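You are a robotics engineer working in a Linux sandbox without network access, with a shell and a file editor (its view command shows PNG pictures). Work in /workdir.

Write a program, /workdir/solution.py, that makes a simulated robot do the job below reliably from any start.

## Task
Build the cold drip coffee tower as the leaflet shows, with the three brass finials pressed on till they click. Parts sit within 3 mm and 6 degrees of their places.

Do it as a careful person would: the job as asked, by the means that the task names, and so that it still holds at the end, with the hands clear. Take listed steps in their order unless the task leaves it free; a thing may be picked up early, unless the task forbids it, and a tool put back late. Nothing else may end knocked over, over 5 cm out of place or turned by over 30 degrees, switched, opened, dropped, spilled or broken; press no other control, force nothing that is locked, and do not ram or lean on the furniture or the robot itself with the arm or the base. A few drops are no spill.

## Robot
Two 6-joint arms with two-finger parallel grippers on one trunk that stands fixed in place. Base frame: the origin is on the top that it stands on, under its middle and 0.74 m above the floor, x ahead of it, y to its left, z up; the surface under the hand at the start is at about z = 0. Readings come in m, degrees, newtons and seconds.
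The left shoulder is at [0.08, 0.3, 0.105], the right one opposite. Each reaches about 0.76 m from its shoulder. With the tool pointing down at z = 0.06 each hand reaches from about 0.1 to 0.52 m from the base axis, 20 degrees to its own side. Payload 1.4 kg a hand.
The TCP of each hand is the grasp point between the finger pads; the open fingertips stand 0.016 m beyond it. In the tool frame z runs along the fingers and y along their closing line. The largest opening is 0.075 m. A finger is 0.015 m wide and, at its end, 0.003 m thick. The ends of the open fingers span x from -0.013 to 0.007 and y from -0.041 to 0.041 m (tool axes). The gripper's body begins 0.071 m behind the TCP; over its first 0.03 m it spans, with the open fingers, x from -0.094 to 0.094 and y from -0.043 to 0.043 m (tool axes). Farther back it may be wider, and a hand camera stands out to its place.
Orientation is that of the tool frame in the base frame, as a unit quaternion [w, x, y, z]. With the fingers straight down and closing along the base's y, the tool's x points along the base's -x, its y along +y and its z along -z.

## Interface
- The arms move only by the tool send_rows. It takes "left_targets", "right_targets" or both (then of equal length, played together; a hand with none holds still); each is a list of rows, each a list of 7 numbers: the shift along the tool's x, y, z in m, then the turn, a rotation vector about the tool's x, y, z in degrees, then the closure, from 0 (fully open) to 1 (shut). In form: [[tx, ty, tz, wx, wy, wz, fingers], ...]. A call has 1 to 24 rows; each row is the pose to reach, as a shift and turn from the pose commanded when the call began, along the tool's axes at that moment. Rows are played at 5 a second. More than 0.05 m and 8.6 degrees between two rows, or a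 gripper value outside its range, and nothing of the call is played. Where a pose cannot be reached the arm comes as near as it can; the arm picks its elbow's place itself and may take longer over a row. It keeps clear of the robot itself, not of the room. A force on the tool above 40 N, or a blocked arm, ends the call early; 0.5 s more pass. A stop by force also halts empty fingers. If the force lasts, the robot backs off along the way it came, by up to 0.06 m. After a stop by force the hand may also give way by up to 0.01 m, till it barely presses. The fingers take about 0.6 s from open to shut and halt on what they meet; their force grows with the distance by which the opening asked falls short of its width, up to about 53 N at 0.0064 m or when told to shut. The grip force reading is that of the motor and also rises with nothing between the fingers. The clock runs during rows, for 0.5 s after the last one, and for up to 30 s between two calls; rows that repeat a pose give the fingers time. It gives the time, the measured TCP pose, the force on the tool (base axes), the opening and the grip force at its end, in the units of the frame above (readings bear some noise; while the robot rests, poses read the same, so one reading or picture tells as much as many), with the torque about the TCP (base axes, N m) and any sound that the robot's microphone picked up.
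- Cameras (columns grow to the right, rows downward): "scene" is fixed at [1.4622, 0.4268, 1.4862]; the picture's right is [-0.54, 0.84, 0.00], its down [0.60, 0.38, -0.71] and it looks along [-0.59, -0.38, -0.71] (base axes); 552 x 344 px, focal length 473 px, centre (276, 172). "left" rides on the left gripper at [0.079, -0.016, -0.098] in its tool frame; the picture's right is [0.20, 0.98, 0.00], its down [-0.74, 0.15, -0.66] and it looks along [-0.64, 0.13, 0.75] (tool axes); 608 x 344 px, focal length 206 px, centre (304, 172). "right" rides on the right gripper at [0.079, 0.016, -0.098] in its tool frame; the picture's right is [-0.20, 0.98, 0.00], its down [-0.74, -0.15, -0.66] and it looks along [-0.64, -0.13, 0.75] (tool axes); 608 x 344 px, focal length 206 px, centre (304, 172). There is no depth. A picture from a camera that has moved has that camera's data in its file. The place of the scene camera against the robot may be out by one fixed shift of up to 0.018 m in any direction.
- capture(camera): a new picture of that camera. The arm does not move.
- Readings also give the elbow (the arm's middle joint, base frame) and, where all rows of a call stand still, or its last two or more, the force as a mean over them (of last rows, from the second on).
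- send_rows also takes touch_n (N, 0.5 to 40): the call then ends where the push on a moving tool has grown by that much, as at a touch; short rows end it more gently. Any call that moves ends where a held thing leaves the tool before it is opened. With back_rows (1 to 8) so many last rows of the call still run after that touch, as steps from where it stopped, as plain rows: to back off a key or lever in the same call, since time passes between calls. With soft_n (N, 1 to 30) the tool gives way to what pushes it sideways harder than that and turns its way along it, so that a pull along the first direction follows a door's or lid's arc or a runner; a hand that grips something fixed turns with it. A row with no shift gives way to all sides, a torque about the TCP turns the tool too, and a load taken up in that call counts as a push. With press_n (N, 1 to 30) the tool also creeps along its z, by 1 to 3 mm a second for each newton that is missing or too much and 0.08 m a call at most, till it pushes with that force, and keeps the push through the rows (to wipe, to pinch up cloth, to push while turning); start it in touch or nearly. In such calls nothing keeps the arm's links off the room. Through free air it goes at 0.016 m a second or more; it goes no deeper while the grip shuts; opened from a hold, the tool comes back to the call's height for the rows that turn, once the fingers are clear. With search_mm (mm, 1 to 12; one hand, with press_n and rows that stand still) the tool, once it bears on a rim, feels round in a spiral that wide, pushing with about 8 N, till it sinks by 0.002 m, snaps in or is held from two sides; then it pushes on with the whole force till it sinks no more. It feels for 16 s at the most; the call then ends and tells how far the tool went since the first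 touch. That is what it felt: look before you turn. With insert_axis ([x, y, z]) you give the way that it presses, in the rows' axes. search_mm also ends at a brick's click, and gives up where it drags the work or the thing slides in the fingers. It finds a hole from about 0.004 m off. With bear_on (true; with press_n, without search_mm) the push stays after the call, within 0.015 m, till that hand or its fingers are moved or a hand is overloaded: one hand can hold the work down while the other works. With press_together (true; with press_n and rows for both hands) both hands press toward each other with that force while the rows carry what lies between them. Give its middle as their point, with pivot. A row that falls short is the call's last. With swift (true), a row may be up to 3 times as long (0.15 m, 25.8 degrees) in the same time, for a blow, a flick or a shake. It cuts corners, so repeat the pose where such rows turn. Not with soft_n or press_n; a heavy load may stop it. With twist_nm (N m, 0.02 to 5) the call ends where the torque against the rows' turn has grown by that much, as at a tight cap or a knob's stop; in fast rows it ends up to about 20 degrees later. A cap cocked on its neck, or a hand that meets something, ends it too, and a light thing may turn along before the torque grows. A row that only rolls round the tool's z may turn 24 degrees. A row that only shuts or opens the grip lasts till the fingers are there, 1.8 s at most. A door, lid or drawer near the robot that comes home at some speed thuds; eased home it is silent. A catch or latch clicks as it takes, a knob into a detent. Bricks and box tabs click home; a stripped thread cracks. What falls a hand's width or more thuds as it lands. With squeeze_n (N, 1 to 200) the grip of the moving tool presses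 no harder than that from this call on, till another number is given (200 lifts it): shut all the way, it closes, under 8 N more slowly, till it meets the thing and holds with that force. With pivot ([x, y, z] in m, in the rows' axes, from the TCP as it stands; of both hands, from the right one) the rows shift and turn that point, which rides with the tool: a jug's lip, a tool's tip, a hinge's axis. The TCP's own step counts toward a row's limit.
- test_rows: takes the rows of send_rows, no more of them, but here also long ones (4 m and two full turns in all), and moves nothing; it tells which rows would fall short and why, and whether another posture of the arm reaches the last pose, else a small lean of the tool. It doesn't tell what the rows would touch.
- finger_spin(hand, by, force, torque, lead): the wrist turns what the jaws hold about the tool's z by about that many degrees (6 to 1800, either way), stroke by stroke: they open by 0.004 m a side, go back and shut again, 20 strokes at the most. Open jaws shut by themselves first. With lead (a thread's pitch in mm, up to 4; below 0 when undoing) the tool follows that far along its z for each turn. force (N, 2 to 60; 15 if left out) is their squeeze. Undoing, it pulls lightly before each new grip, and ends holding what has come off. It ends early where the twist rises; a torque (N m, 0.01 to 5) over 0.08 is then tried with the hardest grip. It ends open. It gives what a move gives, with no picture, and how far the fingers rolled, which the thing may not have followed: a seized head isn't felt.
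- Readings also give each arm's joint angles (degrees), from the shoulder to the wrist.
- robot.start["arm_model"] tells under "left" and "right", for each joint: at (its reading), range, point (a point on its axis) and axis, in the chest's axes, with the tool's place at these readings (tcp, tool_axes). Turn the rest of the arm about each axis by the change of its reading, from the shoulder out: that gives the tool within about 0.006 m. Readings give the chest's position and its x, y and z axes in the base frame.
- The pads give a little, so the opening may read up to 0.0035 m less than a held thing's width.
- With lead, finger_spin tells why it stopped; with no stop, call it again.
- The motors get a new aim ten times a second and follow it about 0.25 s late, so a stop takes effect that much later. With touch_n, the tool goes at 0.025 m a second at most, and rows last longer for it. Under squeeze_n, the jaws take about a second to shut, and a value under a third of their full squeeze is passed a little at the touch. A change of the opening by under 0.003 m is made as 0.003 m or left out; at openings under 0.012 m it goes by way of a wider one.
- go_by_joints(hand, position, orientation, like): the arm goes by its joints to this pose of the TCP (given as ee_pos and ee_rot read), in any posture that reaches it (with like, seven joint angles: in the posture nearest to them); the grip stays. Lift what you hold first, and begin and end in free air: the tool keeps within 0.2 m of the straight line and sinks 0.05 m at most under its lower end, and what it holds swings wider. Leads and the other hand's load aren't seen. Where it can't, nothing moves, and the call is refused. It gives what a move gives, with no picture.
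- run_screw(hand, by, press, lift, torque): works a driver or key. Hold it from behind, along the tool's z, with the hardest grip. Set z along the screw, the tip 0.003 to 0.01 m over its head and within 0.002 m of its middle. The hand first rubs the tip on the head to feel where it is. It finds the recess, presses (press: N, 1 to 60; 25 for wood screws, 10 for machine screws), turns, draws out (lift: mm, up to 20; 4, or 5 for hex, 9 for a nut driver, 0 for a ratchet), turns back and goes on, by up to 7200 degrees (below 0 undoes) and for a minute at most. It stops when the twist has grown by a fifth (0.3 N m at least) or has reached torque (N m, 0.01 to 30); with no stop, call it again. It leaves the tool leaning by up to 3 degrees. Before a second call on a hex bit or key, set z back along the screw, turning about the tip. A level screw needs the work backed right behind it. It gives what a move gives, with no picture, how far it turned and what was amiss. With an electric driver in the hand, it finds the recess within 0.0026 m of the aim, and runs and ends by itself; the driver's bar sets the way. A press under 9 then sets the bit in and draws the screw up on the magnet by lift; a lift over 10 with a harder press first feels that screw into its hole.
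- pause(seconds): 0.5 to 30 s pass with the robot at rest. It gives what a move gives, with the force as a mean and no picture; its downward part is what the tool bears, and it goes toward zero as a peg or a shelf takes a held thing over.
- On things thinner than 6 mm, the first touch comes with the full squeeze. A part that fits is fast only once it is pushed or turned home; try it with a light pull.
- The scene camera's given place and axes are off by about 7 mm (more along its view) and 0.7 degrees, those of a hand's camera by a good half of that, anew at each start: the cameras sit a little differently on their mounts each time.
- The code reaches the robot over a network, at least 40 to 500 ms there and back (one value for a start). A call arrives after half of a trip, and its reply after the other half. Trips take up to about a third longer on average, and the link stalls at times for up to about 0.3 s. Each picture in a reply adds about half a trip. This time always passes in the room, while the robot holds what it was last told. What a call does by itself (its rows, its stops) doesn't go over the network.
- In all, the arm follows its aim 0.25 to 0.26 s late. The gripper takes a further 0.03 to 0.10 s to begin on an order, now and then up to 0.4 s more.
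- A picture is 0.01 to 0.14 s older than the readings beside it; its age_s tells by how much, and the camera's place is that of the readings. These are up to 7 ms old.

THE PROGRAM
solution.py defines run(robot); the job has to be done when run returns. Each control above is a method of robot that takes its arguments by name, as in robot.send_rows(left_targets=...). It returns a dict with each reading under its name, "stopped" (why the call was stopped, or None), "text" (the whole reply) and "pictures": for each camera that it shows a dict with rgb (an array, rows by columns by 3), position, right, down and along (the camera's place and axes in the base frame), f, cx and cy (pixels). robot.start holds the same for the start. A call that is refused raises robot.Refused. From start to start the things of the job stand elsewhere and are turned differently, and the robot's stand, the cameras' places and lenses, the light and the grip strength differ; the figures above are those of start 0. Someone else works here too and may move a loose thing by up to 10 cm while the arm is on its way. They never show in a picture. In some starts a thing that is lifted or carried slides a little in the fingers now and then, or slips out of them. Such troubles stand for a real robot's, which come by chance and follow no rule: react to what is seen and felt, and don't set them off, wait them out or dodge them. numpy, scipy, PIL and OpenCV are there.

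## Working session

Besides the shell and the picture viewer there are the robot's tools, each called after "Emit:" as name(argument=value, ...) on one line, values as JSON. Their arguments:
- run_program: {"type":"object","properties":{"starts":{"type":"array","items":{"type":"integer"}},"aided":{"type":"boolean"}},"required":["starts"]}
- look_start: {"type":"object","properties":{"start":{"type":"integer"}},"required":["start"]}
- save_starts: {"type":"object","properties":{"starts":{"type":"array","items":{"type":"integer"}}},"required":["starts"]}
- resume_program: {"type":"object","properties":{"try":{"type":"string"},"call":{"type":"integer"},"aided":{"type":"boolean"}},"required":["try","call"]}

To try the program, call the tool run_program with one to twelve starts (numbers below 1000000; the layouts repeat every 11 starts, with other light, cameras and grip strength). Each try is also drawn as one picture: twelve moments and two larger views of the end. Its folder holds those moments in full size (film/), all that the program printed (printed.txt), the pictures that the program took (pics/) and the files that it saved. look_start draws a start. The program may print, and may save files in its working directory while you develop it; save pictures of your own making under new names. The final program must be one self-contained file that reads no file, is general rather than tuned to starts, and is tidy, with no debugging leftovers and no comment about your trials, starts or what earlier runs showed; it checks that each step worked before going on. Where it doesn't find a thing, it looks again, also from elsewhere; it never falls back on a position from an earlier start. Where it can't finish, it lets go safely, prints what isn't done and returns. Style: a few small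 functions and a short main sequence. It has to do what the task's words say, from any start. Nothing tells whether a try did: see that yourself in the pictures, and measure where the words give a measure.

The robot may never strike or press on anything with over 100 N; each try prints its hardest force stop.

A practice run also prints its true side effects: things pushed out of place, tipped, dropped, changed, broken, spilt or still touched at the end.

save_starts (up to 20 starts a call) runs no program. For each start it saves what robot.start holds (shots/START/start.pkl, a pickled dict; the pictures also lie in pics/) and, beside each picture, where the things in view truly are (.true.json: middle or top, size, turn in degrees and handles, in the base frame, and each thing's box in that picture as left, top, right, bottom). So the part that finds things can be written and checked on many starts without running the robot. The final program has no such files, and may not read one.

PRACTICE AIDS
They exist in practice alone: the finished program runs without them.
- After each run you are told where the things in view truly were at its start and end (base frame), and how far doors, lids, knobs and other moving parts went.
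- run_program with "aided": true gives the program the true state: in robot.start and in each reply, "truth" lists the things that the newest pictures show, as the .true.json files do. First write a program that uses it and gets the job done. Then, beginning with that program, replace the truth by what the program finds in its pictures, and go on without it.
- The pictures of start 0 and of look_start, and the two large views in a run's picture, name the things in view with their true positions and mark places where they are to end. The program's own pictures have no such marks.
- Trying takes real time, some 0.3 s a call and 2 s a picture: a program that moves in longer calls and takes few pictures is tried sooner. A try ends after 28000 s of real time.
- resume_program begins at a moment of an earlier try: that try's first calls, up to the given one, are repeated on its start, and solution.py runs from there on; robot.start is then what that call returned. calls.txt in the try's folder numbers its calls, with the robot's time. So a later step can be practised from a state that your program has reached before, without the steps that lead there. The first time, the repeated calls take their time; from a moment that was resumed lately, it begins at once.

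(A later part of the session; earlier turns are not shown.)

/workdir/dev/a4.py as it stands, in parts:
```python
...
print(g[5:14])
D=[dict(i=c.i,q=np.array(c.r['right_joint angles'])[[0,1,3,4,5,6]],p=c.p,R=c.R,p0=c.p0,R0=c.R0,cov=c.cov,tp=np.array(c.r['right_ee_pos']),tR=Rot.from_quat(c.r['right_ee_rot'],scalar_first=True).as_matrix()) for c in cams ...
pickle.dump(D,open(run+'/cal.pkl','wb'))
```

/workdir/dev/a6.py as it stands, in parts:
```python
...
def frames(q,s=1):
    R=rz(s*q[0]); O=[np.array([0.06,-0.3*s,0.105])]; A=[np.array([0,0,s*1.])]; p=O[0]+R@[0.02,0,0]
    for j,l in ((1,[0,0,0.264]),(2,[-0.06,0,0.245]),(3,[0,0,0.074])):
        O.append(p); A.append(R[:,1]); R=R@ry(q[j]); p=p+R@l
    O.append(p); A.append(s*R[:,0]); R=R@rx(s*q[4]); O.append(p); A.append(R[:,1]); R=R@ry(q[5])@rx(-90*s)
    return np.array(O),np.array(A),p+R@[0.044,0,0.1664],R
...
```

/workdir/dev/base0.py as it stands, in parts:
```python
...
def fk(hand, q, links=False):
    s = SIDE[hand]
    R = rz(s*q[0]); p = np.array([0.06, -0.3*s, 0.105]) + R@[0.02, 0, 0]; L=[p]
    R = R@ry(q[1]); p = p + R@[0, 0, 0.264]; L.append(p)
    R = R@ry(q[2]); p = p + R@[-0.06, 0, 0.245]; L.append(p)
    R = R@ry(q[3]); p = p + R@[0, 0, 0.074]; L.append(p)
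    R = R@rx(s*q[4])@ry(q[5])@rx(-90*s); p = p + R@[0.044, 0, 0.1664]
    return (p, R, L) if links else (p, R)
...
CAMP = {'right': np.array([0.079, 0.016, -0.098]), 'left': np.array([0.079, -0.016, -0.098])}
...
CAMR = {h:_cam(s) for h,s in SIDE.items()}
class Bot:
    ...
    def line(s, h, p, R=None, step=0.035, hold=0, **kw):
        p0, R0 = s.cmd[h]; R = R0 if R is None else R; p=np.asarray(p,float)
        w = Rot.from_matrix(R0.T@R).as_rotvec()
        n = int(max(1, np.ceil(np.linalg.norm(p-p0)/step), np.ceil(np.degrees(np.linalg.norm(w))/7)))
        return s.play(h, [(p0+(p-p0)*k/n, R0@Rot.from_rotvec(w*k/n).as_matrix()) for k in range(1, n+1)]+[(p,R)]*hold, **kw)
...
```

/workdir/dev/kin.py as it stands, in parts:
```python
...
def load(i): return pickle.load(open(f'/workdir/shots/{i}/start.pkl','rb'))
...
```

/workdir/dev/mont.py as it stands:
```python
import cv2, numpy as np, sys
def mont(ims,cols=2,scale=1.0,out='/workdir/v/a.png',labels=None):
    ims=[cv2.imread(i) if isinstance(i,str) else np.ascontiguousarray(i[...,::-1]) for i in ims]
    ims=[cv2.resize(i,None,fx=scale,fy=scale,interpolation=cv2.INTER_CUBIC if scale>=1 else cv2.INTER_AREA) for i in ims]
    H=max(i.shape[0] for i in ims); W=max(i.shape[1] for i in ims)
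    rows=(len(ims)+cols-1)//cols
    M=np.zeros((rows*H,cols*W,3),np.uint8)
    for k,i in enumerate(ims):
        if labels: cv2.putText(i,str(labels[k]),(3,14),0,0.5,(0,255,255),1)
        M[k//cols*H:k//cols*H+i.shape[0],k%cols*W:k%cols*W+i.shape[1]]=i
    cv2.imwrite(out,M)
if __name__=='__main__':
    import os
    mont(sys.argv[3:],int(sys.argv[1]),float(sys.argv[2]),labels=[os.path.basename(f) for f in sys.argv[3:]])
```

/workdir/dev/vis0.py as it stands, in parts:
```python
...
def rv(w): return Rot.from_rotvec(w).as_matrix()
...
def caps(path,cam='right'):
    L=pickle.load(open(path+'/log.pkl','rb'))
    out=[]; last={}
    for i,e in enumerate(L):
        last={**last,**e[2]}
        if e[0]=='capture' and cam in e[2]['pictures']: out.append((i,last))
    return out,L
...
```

```bash
cd /workdir; cat > dev/a7.py <<'EOF'
from a6 import *
def gt(q,s=1):
    O,A,p,R=frames(q,s)
    com=[(O[1]+O[2])/2,(O[2]+O[3])/2,(O[3]+O[4])/2,O[4],p+R@[-0.04,0,-0.1]]; m=[1.4,1.0,0.45,0.4,0.8]
    return np.array([sum(A[j]@np.cross(com[k]-O[j],[0,0,-9.81*m[k]]) for k in range(max(0,j-1),5)) for j in range(6)])
if __name__=='__main__':
  for run in sys.argv[1:]:
    D=pickle.load(open(run+'/cal.pkl','rb'))
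    for d in D: d['t']=gt(d['q'])
    for use in (0,1,2):
      def res(x):
        out=[]
        for d in D:
            p,R=fk('right',d['q']+x[:6]+(use>0)*x[15:21]*d['t']+(use>1)*x[21:27]*np.tanh(d['t']/0.05)); pc=p+R@(CAMP['right']+x[6:9])+x[12:15]; Rc=R@rv(x[9:12])@CAMR['right']
            out.append(np.r_[(d['p']-pc)*1000,Rot.from_matrix(d['R']@Rc.T).as_rotvec(degrees=True)*4])
        return np.r_[np.concatenate(out),x[9:12]*100,x[15:]*0.3]
      s=least_squares(res,np.zeros(27),loss='soft_l1'); x=s.x
      r=s.fun[:6*len(D)].reshape(-1,6)/[1,1,1,4,4,4]
      print(run,x[:6],x[6:9]*1000,np.degrees(x[9:12]),x[12:15]*1000,x[15:21],x[21:],'\n rms',np.sqrt((r**2).mean(0)))
    if run==sys.argv[1]:
      for d,e in zip(D,r): print(d['i'],np.round(d['q']),np.round(d['t'],2),np.round(e,2))
EOF
python3 dev/a7.py runs/005_start{0,4,8}
```

```text
runs/005_start0 [ 0.0029 -0.2061 -0.4554  4.542  -0.0532  0.2611] [ 1.6585 -2.4475 -7.1956] [ 0.1848  0.2188 -0.    ] [15.8864 -0.0308 -7.9895] [0. 0. 0. 0. 0. 0.] [0. 0. 0. 0. 0. 0.] 
 rms [1.1314 1.5872 1.1321 0.2174 0.1834 0.1811]
runs/005_start0 [-0.0029 -0.3809 -0.2939  4.2301  0.0026  0.2732] [ 1.6886 -2.3926 -6.8384] [0.1191 0.1413 0.    ] [16.0266 -0.0325 -6.1084] [-0.      0.0217  0.0511  0.1289  0.7975  0.2165] [0. 0. 0. 0. 0. 0.] 
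 rms [1.1456 1.592  1.1637 0.2047 0.1685 0.1741]
runs/005_start0 [ 0.0302 -0.7296  1.9645  3.534  -0.0084  0.316 ] [ 1.6556 -2.2944 -6.451 ] [0.1419 0.0828 0.    ] [15.8834 -0.275  -3.3792] [-0.      0.0179 -0.2459  0.4347 -0.213   0.0069] [ 0.      0.2965 -0.0002  0.1005  0.2119  0.1237] 
 rms [1.1325 1.5835 1.1307 0.1766 0.1384 0.1722]
3 [-30. -22. 110.  74.  92.   0.] [ 0.    2.33  5.58  0.45 -0.02  0.  ] [-0.34 -0.54  0.16  0.04 -0.02  0.24]
5 [-40. -37. 117.  82.  82.  -9.] [ 0.    0.06  5.32  0.46  0.06 -0.  ] [-0.57 -0.12 -0.13  0.04 -0.11 -0.06]
7 [-18. -51. 125.  82.  80.  -5.] [ 0.   -1.51  5.22  0.61  0.08 -0.  ] [-0.42 -0.02 -0.5  -0.03 -0.31 -0.02]
9 [ -5. -26. 112.  79.  95.   4.] [ 0.    1.63  5.44  0.39 -0.04  0.  ] [-0.11 -0.21 -0.22  0.04 -0.   -0.09]
11 [-15. -31. 114.  84.  88.  -6.] [ 0.    0.85  5.31  0.32  0.01 -0.  ] [-0.66 -0.21 -0.2  -0.03 -0.13  0.13]
13 [  2. -31. 114.  78.  90.   9.] [ 0.    0.94  5.45  0.48  0.01 -0.  ] [ 0.37  0.11 -0.4   0.05  0.13 -0.23]
15 [  8. -42. 120.  78.  84.  -2.] [ 0.   -0.37  5.41  0.59  0.05 -0.  ] [ 1.48  0.33 -0.14 -0.08  0.56 -0.26]
17 [ 13. -24. 110.  78.  92.  10.] [ 0.    1.86  5.46  0.41 -0.01 -0.  ] [ 0.7  -0.07 -0.4  -0.05  0.03 -0.06]
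20 [ 13. -24. 109.  78.  92.  10.] [ 0.    1.9   5.45  0.41 -0.01 -0.  ] [-0.31  0.19 -0.57 -0.13 -0.03  0.04]
23 [ 13. -24. 110.  78.  92.  10.] [ 0.    1.87  5.45  0.41 -0.01 -0.  ] [-0.24 -0.59 -0.58  0.02 -0.11 -0.1 ]
25 [ 20. -38. 121.  73.  95.  24.] [ 0.    0.27  5.57  0.6  -0.03 -0.  ] [-0.13 -0.14 -0.15  0.05 -0.05 -0.14]
27 [ 16. -19. 106.  75.  99.  28.] [ 0.    2.69  5.56  0.48 -0.06 -0.  ] [ 0.33  0.39 -0.01 -0.1   0.01  0.11]
29 [-5.  3. 96. 80. 92. 45.] [0.   5.73 5.32 0.02 0.   0.  ] [-0.36  1.24  0.69 -0.05 -0.28  0.13]
31 [-16.   0.  95.  72. 101.  38.] [ 0.    5.64  5.58  0.31 -0.08  0.  ] [-0.34 -0.17  0.5   0.23 -0.15  0.27]
33 [-18.   1.  96.  68.  98.  39.] [ 0.    5.79  5.66  0.38 -0.06 -0.  ] [-0.33 -0.2   0.57  0.09 -0.15  0.24]
35 [ -8.   0.  86.  80. 100.  46.] [ 0.    5.48  5.42  0.35 -0.06 -0.  ] [-0.32 -1.38  0.69  0.28 -0.08  0.01]
37 [-8.  4. 91. 78. 95. 47.] [ 0.    6.09  5.43  0.17 -0.02 -0.  ] [ 0.19 -0.81  1.02  0.09 -0.12 -0.2 ]
39 [ -9.  10.  87.  70. 105.  46.] [ 0.    7.04  5.61  0.34 -0.11  0.  ] [0.62 0.29 0.32 0.04 0.01 0.17]
42 [ -9.  10.  87.  70. 105.  46.] [ 0.    7.04  5.61  0.34 -0.11  0.  ] [0.59 0.3  0.37 0.03 0.08 0.12]
45 [-10.  10.  87.  70. 105.  45.] [ 0.    7.07  5.62  0.35 -0.11  0.  ] [ 0.9  -1.18  0.68  0.15 -0.02 -0.06]
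47 [-8.  8. 86. 83. 93. 51.] [ 0.    6.52  5.31  0.06 -0.01 -0.  ] [-0.21  0.4   1.23  0.08 -0.09  0.06]
49 [  9.  20.  74.  75. 109.  70.] [ 0.    8.5   5.52  0.28 -0.14 -0.  ] [ 1.09 -0.77  0.52  0.11 -0.04 -0.03]
51 [ 17.   6.  90.  78. 112.  60.] [ 0.    6.28  5.42  0.14 -0.17  0.  ] [ 0.91 -1.04 -0.11  0.01  0.04 -0.2 ]
53 [  8.   1.  95.  72. 108.  55.] [ 0.    5.75  5.55  0.28 -0.14  0.  ] [ 0.37 -0.2  -0.1  -0.04  0.    0.07]
55 [ -3.  -4. 102.  60. 109.  49.] [ 0.    5.27  5.83  0.53 -0.14 -0.  ] [ 0.14  0.16  0.34  0.16 -0.03  0.23]
57 [20. -2. 97. 84. 94. 66.] [ 0.    5.03  5.27  0.01 -0.01  0.  ] [ 0.58 -0.23 -1.45 -0.3  -0.14 -0.2 ]
59 [ 12. -17. 110.  79. 102.  48.] [ 0.    2.83  5.43  0.2  -0.08  0.  ] [-0.24  0.66 -0.23 -0.01 -0.07  0.07]
61 [  1. -26. 110.  83. 113.  63.] [ 0.    1.62  5.35  0.32 -0.17 -0.  ] [-0.68 -0.44  0.61  0.22 -0.12  0.13]
64 [  0. -26. 110.  83. 113.  63.] [ 0.    1.6   5.34  0.32 -0.18 -0.  ] [-0.57 -0.17  0.54  0.11 -0.19  0.21]
67 [  0. -26. 110.  83. 113.  63.] [ 0.    1.56  5.35  0.32 -0.17 -0.  ] [-0.87 -0.87  0.78  0.24 -0.11  0.01]
69 [ 10. -28. 112.  76. 120.  72.] [ 0.    1.5   5.51  0.49 -0.22 -0.01] [-0.26 -0.95  0.44  0.22 -0.11  0.04]
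71 [ 28. -25. 104.  83. 124.  63.] [ 0.    1.57  5.27  0.46 -0.25 -0.  ] [-0.24 -0.76  0.59  0.14  0.01  0.03]
73 [ 39. -31. 117.  78. 127.  63.] [ 0.    1.04  5.47  0.39 -0.28  0.  ] [ 0.08 -0.75 -0.05  0.06 -0.05 -0.08]
75 [ 38. -35. 120.  83. 113.  78.] [ 0.    0.38  5.35  0.3  -0.17 -0.  ] [-0.02 -0.52 -0.62 -0.14 -0.01 -0.04]
77 [ 75.  -5.  98.  78. 123.  81.] [ 0.    4.74  5.44  0.2  -0.26 -0.  ] [-0.39  0.43 -1.27 -0.29 -0.09 -0.03]
79 [ 55.   6.  88.  74. 124.  85.] [ 0.    6.52  5.55  0.3  -0.26 -0.  ] [-5.74  7.28  3.03 -0.19 -0.22  0.56]
81 [ 58.  10.  76.  77. 119.  73.] [ 0.    7.07  5.49  0.41 -0.21 -0.  ] [ 1.07  0.13 -1.73 -0.36  0.15 -0.1 ]
83 [ 45.  23.  71.  79. 110.  65.] [ 0.    8.76  5.43  0.19 -0.15  0.  ] [-3.21  6.52  3.68 -0.12 -0.26  0.2 ]
86 [ 45.  23.  71.  79. 110.  65.] [ 0.    8.8   5.41  0.17 -0.15  0.  ] [-1.77  4.2   0.24 -0.24  0.05  0.2 ]
89 [ 44.  22.  71.  79. 110.  65.] [ 0.    8.69  5.42  0.19 -0.15  0.  ] [-2.34  4.84  2.82 -0.14 -0.14  0.12]
91 [ 35.  16.  80.  77. 112.  71.] [ 0.    7.79  5.46  0.19 -0.16 -0.  ] [-0.43  0.28 -0.78 -0.15  0.12  0.23]
93 [ 46.   6.  92.  69. 115.  66.] [ 0.    6.47  5.63  0.35 -0.19 -0.  ] [ 1.53 -1.15 -1.88 -0.33  0.2  -0.12]
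95 [ 48.  11.  82.  74. 102.  50.] [ 0.    7.23  5.54  0.32 -0.09 -0.  ] [ 0.98 -0.85 -1.46 -0.39 -0.1  -0.26]
97 [ 52.   7.  82.  80. 103.  44.] [ 0.    6.48  5.41  0.27 -0.09  0.  ] [ 0.87 -0.06 -1.54 -0.28 -0.01 -0.24]
99 [37. 13. 82. 79. 98. 43.] [ 0.    7.35  5.39  0.12 -0.05  0.  ] [ 0.24 -0.04 -1.4  -0.28 -0.13  0.04]
101 [41. 11. 85. 79. 96. 32.] [ 0.    6.98  5.37  0.1  -0.03  0.  ] [ 0.94 -0.62 -1.65 -0.26 -0.11 -0.26]
103 [39.  4. 96. 81. 90. 53.] [ 0.    5.8   5.27 -0.03  0.03  0.  ] [ 0.24  0.58 -0.88 -0.23  0.15 -0.02]
105 [ 59. -20. 102.  81. 102.  47.] [ 0.    2.41  5.38  0.45 -0.08 -0.  ] [ 0.37  0.87 -1.26 -0.32  0.05 -0.1 ]
108 [ 60. -20. 102.  80. 102.  47.] [ 0.    2.45  5.38  0.45 -0.08 -0.  ] [ 0.04  0.69 -1.53 -0.36 -0.06  0.08]
111 [ 59. -20. 102.  80. 102.  47.] [ 0.    2.41  5.39  0.44 -0.08 -0.  ] [ 0.42  0.46 -1.1  -0.25  0.12 -0.2 ]
113 [ 44. -46. 115.  79. 102.  24.] [ 0.   -1.07  5.16  0.78 -0.08 -0.  ] [-1.39  0.53  0.28  0.11 -0.06  0.04]
115 [ 53. -38. 122.  78. 112.  36.] [ 0.    0.1   5.44  0.45 -0.17  0.  ] [ 0.05 -0.27 -0.65 -0.09  0.04  0.  ]
117 [ 69. -32. 113.  75. 110.  33.] [ 0.    0.86  5.5   0.59 -0.15  0.  ] [ 0.6   1.02 -0.77 -0.32  0.06 -0.29]
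119 [ 68.  -2.  93.  81. 108.  48.] [ 0.    5.16  5.39  0.19 -0.14  0.  ] [ 0.54 -0.18 -1.75 -0.36 -0.04 -0.11]
121 [ 45.   6.  80.  83. 118.  88.] [ 0.    6.28  5.34  0.26 -0.21 -0.  ] [-4.07  4.75  4.06  0.05 -0.18  0.5 ]
123 [ 20.  -4. 102.  78. 120.  73.] [ 0.    4.73  5.41  0.13 -0.23  0.  ] [-0.25  0.32 -0.19 -0.04  0.04  0.22]
125 [-18. -38. 114.  83. 101.  40.] [ 0.   -0.12  5.24  0.55 -0.07 -0.  ] [ 0.42 -0.91 -0.72  0.11  0.23  0.21]
127 [-40. -43. 121.  79.  92.  19.] [ 0.   -0.57  5.37  0.59 -0.01 -0.  ] [-0.54  0.53 -0.23 -0.06 -0.22 -0.09]
130 [-41. -43. 121.  79.  92.  19.] [ 0.   -0.59  5.37  0.59 -0.   -0.  ] [-1.04  0.28 -0.27 -0.15 -0.16  0.1 ]
133 [-41. -43. 121.  78.  92.  20.] [ 0.   -0.56  5.39  0.6  -0.   -0.  ] [ 0.21 -0.52 -0.41  0.3   0.26 -0.07]
135 [-37.  -7. 104.  81.  90.  -4.] [ 0.    4.25  5.29  0.01 -0.01  0.  ] [-1.08 -1.09  0.47  0.31 -0.23  0.1 ]
137 [-20. -30. 118.  77.  87. -28.] [0.   1.19 5.5  0.37 0.01 0.  ] [-0.93 -0.7  -0.55  0.07 -0.07 -0.21]
139 [-16. -21. 109.  76.  78. -48.] [0.   2.37 5.54 0.42 0.08 0.  ] [-0.26 -1.03  0.1  -0.01 -0.08 -0.05]
141 [-15.  -5.  91.  83.  73. -66.] [0.   4.61 5.36 0.29 0.12 0.  ] [ 0.44 -0.62  0.64 -0.09  0.09  0.11]
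143 [-44. -34. 116.  77.  74. -46.] [0.   0.64 5.46 0.53 0.12 0.  ] [-0.05  0.3  -0.08  0.03  0.    0.16]
145 [ 14. -17. 105.  82.  81. -26.] [ 0.    2.8   5.37  0.24  0.07 -0.  ] [-0.53  0.28 -0.27 -0.03 -0.04 -0.14]
147 [-29.   4.  92.  77.  96.  38.] [ 0.    6.1   5.43  0.15 -0.04  0.  ] [-0.17  0.8   1.05  0.12 -0.09  0.1 ]
149 [-24.  13.  83.  79.  94.  40.] [ 0.    7.36  5.39  0.12 -0.01 -0.  ] [ 0.65 -0.06  1.22  0.01 -0.19 -0.16]
152 [-23.  13.  83.  79.  94.  41.] [ 0.    7.34  5.39  0.12 -0.01 -0.  ] [ 0.84  1.51  0.72 -0.03 -0.    0.01]
155 [-24.  14.  82.  79.  94.  40.] [ 0.    7.44  5.39  0.11 -0.01 -0.  ] [ 0.71 -0.19  0.54  0.1   0.03 -0.18]
157 [-24.  14.  82.  79.  94.  40.] [ 0.    7.45  5.38  0.1  -0.01 -0.  ] [ 0.46 -0.06  0.92  0.07 -0.02 -0.16]
159 [-24.  14.  83.  79.  94.  40.] [ 0.    7.41  5.39  0.11 -0.01 -0.  ] [ 0.28  0.25  0.88 -0.01 -0.11 -0.14]
161 [-24.  14.  83.  79.  94.  40.] [ 0.    7.41  5.38  0.11 -0.01 -0.  ] [ 0.42  0.13  0.84  0.06 -0.02 -0.17]
163 [-24.  14.  82.  79.  94.  40.] [ 0.    7.41  5.38  0.11 -0.01 -0.  ] [ 0.41  0.26  0.89  0.04 -0.02 -0.16]
runs/005_start4 [-0.2845 -0.1303  0.5145  2.288  -0.4788  1.1099] [ 1.1305 -3.7111 -2.1481] [ 0.2481 -0.2349  0.    ] [ 9.0703  0.6977 -2.5681] [0. 0. 0. 0. 0. 0.] [0. 0. 0. 0. 0. 0.] 
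 rms [1.8409 2.86   2.7039 0.7168 0.3336 0.2233]
runs/005_start4 [-0.2553 -0.5169  2.1     1.5568 -0.6498  1.064 ] [ 0.5873 -3.7635 -5.253 ] [ 0.3513  0.2236 -0.0001] [ 8.9358  0.7342 -2.8882] [ 0.      0.0368 -0.17   -0.0913 -3.7101  0.0069] [0. 0. 0. 0. 0. 0.] 
 rms [1.8342 2.8373 2.5738 0.7339 0.2311 0.28  ]
runs/005_start4 [-0.2313 -0.4504  2.2651  1.5608 -0.583   1.1134] [ 0.1609 -3.6977 -4.8127] [ 0.3629 -0.0013  0.    ] [ 8.6792  0.7655 -3.0344] [ 0.      0.0244 -0.2136 -0.0322 -6.3486 -0.0036] [-0.      0.0697 -0.0003  0.1413  0.7398 -0.063 ] 
 rms [1.8325 2.8693 2.5201 0.6809 0.2454 0.2519]
runs/005_start8 [-0.2361 -0.354   1.2339  0.7313 -0.4924  0.8893] [-4.8538  0.5171 -4.6133] [0.2116 0.4232 0.0001] [ 5.5366  0.5389 -7.1752] [0. 0. 0. 0. 0. 0.] [0. 0. 0. 0. 0. 0.] 
 rms [2.9083 2.3443 2.2143 0.3996 0.3158 0.3697]
runs/005_start8 [-0.245  -0.1289 -0.174   1.3304 -0.5174  0.8772] [-4.7506  0.5413 -4.5701] [0.2301 0.4245 0.0001] [ 5.4862  0.476  -9.4473] [-0.     -0.0241  0.142  -0.3818 -0.1123  0.8378] [0. 0. 0. 0. 0. 0.] 
 rms [2.899  2.3301 2.2115 0.3982 0.3149 0.3722]
runs/005_start8 [-0.1618 -0.9494  6.0216 -0.3856 -0.5534  0.9559] [-4.6343  0.5225 -4.3325] [0.2649 0.5244 0.0002] [ 5.3383  0.124  -3.1013] [-0.     -0.0239 -0.7114  0.2907  0.3787  0.0499] [ 0.      0.6176  0.0001  0.1673 -0.2272  1.0328] 
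 rms [2.8138 2.3151 2.1063 0.4058 0.2855 0.362 ]
```

```bash
cd /workdir; cat > dev/a8.py <<'EOF'
from a7 import *
import matplotlib; matplotlib.use('Agg'); import matplotlib.pyplot as plt
fig,ax=plt.subplots(6,6,figsize=(19,15))
for k,run in enumerate(sys.argv[1:]):
    D=pickle.load(open(run+'/cal.pkl','rb'))
    L=pickle.load(open(run+'/log.pkl','rb'))
    for d in D:
        d['t']=gt(d['q']); qs=[np.array(e[2]['right_joint angles'])[[0,1,3,4,5,6]] for e in L[:d['i']] if 'right_joint angles' in e[2]]; d['dq']=qs[-1]-qs[-2]
    def one(d,x,e=0):
        p,R=fk('right',d['q']+x[:6]+e); pc=p+R@(CAMP['right']+x[6:9])+x[12:15]; Rc=R@rv(x[9:12])@CAMR['right']
        return np.r_[(d['p']-pc)*1000,Rot.from_matrix(d['R']@Rc.T).as_rotvec(degrees=True)*4]
    s=least_squares(lambda x:np.r_[np.concatenate([one(d,x) for d in D]),x[9:12]*100],np.zeros(15),loss='cauchy'); x=s.x
    print(x)
    E=[];R=[]
    for d in D:
        s=least_squares(lambda e:np.r_[one(d,x,e),e*0.7],np.zeros(6)); E.append(s.x); R.append(np.linalg.norm(s.fun[:6]))
    E=np.array(E); T=np.array([d['t'] for d in D]); DQ=np.array([d['dq'] for d in D]); print(np.round(R,1))
    for j in range(6):
        ax[j,2*k].scatter(T[:,j] if j else [d['q'][0] for d in D],E[:,j],c=np.sign(DQ[:,j]),cmap='coolwarm'); ax[j,2*k].set_ylim(-2,2)
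        ax[j,2*k+1].scatter([d['q'][j] for d in D],E[:,j],c=np.sign(DQ[:,j]),cmap='coolwarm'); ax[j,2*k+1].set_ylim(-2,2)
plt.tight_layout(); plt.savefig('v/a.png',dpi=85)
EOF
python3 dev/a8.py runs/005_start{0,4,8}
```

```text
Traceback (most recent call last):
  File "/workdir/dev/a8.py", line 2, in <module>
    import matplotlib; matplotlib.use('Agg'); import matplotlib.pyplot as plt
    ^^^^^^^^^^^^^^^^^
ModuleNotFoundError: No module named 'matplotlib'
```

```bash
cd /workdir; python3 - <<'EOF'
s=open('dev/a8.py').read()
s=s.replace("import matplotlib; matplotlib.use('Agg'); import matplotlib.pyplot as plt\nfig,ax=plt.subplots(6,6,figsize=(19,15))","""IM=np.full((6*220,6*280,3),255,np.uint8)
def sc(r,c,x,y,s):
    x=np.array(x,float); lo,hi=x.min()-1e-6,x.max()+1e-6; X=c*280+15+(x-lo)/(hi-lo)*250; Y=r*220+110-np.clip(y,-2,2)*50
    cv2.rectangle(IM,(c*280,r*220),(c*280+279,r*220+219),(0,0,0)); 
    for v in (-1,0,1): cv2.line(IM,(c*280,r*220+110+50*v),(c*280+279,r*220+110+50*v),(200,200,200))
    if lo<0<hi: x0=int(c*280+15-lo/(hi-lo)*250); cv2.line(IM,(x0,r*220),(x0,r*220+219),(200,200,200))
    cv2.putText(IM,f'J{r+1} {lo:.2f}..{hi:.2f}',(c*280+3,r*220+14),0,0.45,(0,0,0))
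    for a,b,k in zip(X,Y,s): cv2.circle(IM,(int(a),int(b)),3,(0,0,255) if k>0 else (255,0,0) if k<0 else (0,150,0),-1)
""")
s=s[:s.index("        ax[j,2*k].sc")]+"""        sc(j,2*k,T[:,j] if j else [d['q'][0] for d in D],E[:,j],DQ[:,j]); sc(j,2*k+1,[d['q'][j] for d in D],E[:,j],DQ[:,j])
cv2.imwrite('v/a.png',IM)
"""
open('dev/a8.py','w').write(s)
EOF
python3 dev/a8.py runs/005_start{0,4,8}
```

```text
[-0.0461 -0.2316 -0.4728  4.5836 -0.0388  0.2219  0.0018 -0.0024 -0.0068  0.0027  0.0041  0.      0.0161  0.     -0.0077]
[0.1 0.2 0.2 0.1 0.1 0.  0.  0.  0.1 0.1 0.  0.1 0.1 0.1 0.  0.1 0.  0.1 0.1 0.1 0.1 0.1 0.  0.  0.  0.1 0.1 0.2 0.1 0.2 0.3 0.1 0.1 0.  0.1 1.  0.1 0.9 0.5 0.7 0.  0.1 0.  0.  0.1 0.1 0.1 0.1 0.1
 0.  0.6 0.  0.1 0.1 0.7 0.  0.3 0.1 0.2 0.2 0.1 0.2 0.1 0.1 0.  0.1 0.  0.1 0.1 0.1 0.1 0.  0.1 0.1]
[-0.2841 -0.2356  0.3805  2.3622 -0.5154  1.1591  0.0012 -0.004  -0.0014  0.0037 -0.0007  0.      0.0094  0.0007 -0.0024]
[0.1 0.2 0.2 0.2 0.3 0.2 0.1 0.1 0.1 0.1 0.2 0.2 0.2 0.1 0.1 0.1 0.1 0.3 0.4 0.3 0.4 0.4 0.2 0.1 0.2 0.2 0.2 0.1 0.1 0.  0.2 0.3 0.2 0.2 0.2 1.4 0.7 0.9 1.  0.9 1.5 0.9 0.4 1.  0.3 0.5 0.4 0.4 0.5
 0.4 0.1 0.2 0.1 0.8 1.  0.2 0.1 0.1 0.2 0.1 0.2 1.2 0.3 0.3 0.1 0.1 0.2 0.2 0.3 0.3 0.3 1.8 0.2 0.3]
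[-0.3925 -0.5605  1.1323  1.132  -0.5125  0.7846 -0.0042  0.0006 -0.0019  0.002   0.0061  0.      0.007   0.0007 -0.0053]
[0.1 0.8 0.2 0.1 0.1 0.1 0.1 0.1 0.  0.2 0.1 0.2 0.1 0.2 0.2 0.1 0.3 0.3 0.3 0.8 0.4 0.6 0.2 0.1 0.2 0.2 0.2 0.2 0.2 0.2 0.4 0.6 0.  0.1 0.  0.2 0.2 0.2 0.1 0.6 0.2 0.2 0.2 0.2 0.2 0.1 0.1 0.1 0.1
 0.1 0.2 0.1 0.6 0.1 0.1 0.2 0.2 0.1 0.1 0.1 1.  0.1 0.2 0.8 0.2 0.3 1.1 1.1 1.1 1.1 1.1 1.1 1.1]
```

View /workdir/v/a.png

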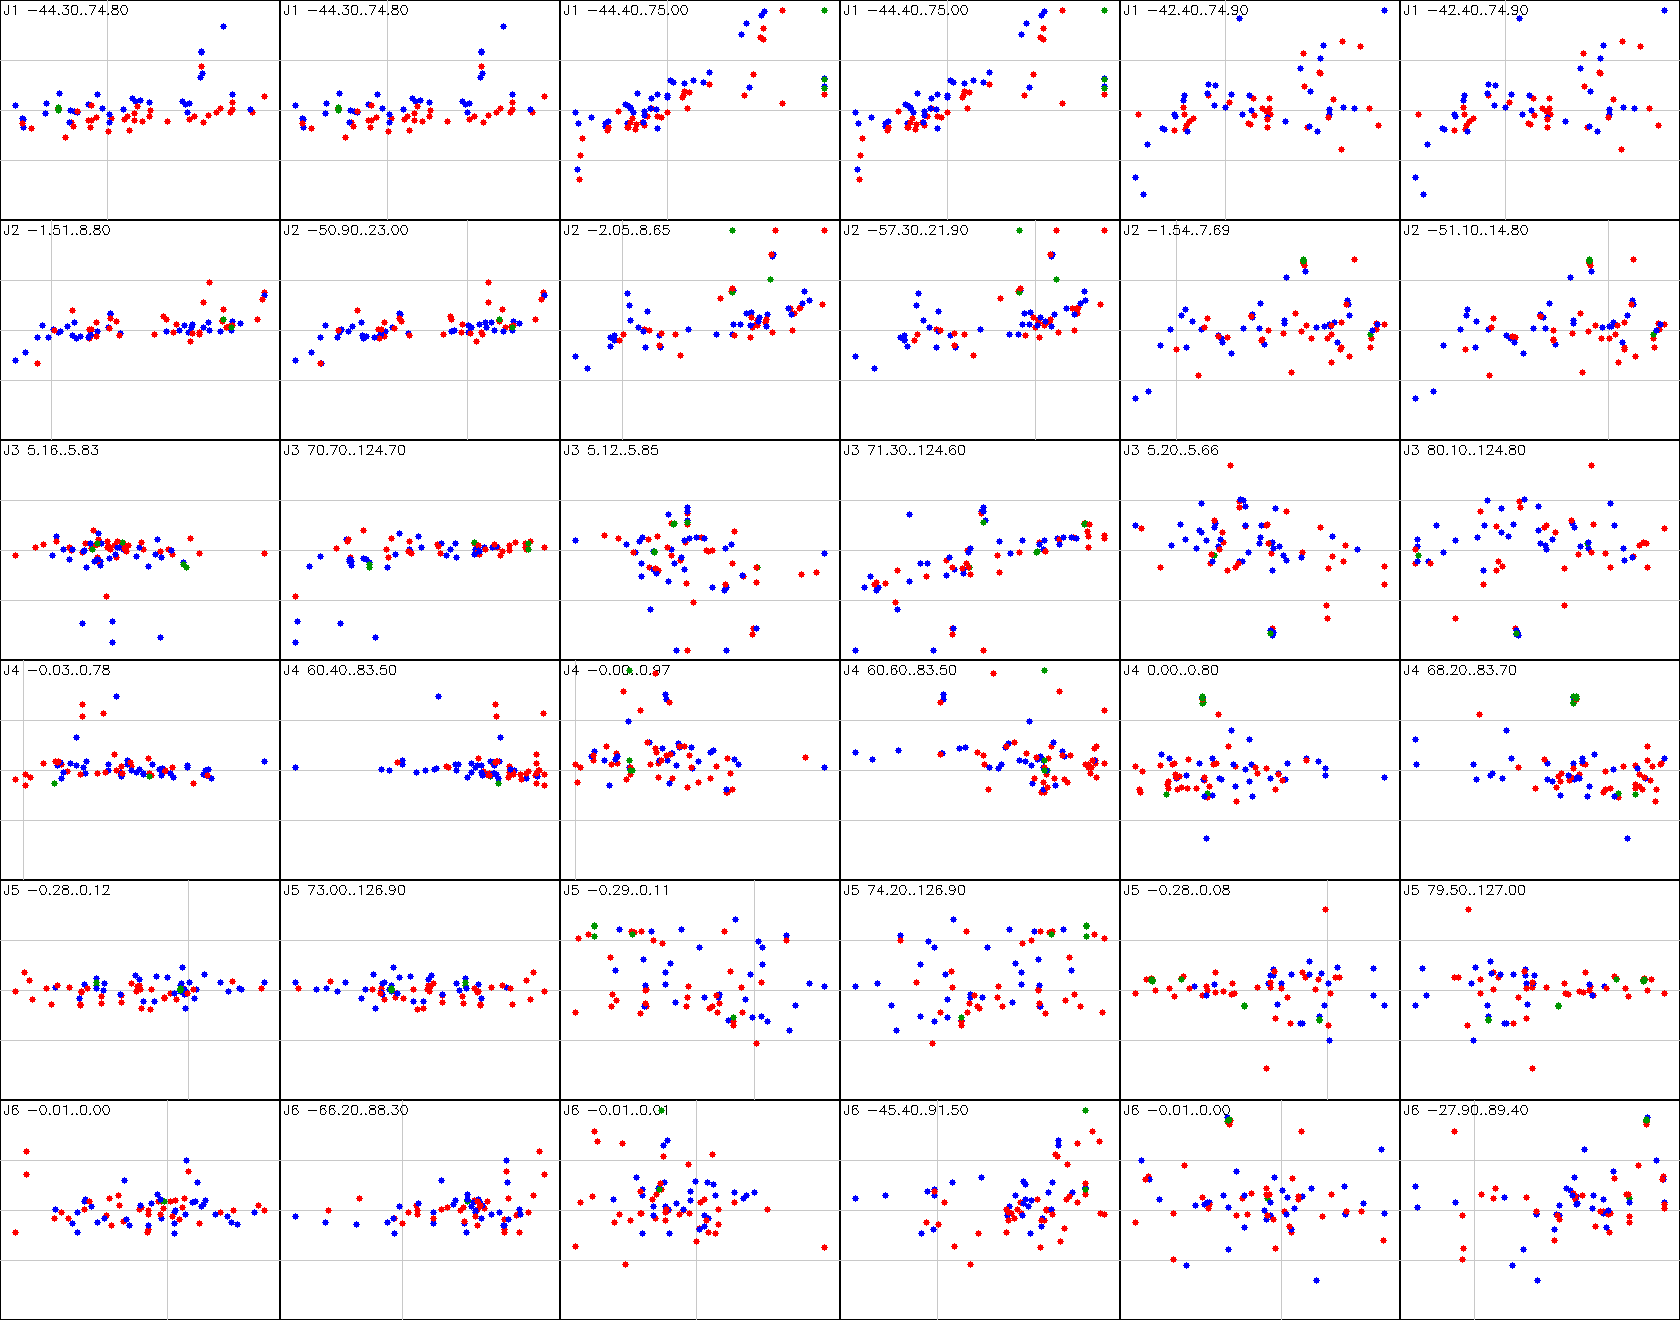

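```bash
cd /workdir; cat > dev/a9.py <<'EOF'
from vis0 import *
from mont import mont
C,L=caps('runs/005_start0')
ims=[]
for i,r in C[-4:]:
    print(r['right_opening']); im=r['pictures']['right']['rgb'][115:344,150:490]
    im=cv2.resize((255*(im/255.)**0.55).astype(np.uint8),None,fx=2.7,fy=2.7,interpolation=cv2.INTER_CUBIC); ims.append(im)
mont(ims,2,1)
for i,r in C[::8]:
    pc=r['pictures']['right']; R=Rot.from_quat(r['right_ee_rot'],scalar_first=True).as_matrix()
    print(R.T@(pc['position']-np.array(r['right_ee_pos'])), (R.T@np.stack([pc['right'],pc['along']],1)).T.ravel(), pc['age_s'])
EOF
python3 dev/a9.py
```

```text
0.0529
0.03
0.0
0.075
[ 0.0773  0.0159 -0.0979] [-0.2033  0.9791  0.0021 -0.6425 -0.1351  0.7543] 0.033
[ 0.078   0.0153 -0.098 ] [-0.202   0.9793  0.0025 -0.6426 -0.1345  0.7543] 0.04
[ 0.078   0.0166 -0.0977] [-0.203   0.9792  0.0012 -0.6436 -0.1343  0.7535] 0.021
[ 0.0776  0.0165 -0.0975] [-0.2023  0.9793 -0.0002 -0.6442 -0.1329  0.7532] 0.036
[ 0.0774  0.0158 -0.0978] [-0.202   0.9794  0.0016 -0.6428 -0.1339  0.7542] 0.035
[ 0.077   0.0163 -0.0978] [-0.2027  0.9793  0.0016 -0.6434 -0.1344  0.7537] 0.02
[ 0.078   0.0148 -0.0979] [-0.2027  0.9792  0.0012 -0.6425 -0.134   0.7544] 0.025
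[ 0.0773  0.0169 -0.0979] [-0.2041  0.9789  0.004  -0.6434 -0.1372  0.7532] 0.044
[ 0.078   0.0155 -0.098 ] [-0.2012  0.9795  0.0026 -0.6428 -0.134   0.7542] 0.04
[ 0.0776  0.0163 -0.0982] [-0.2015  0.9795  0.0011 -0.6449 -0.1336  0.7525] 0.018
```

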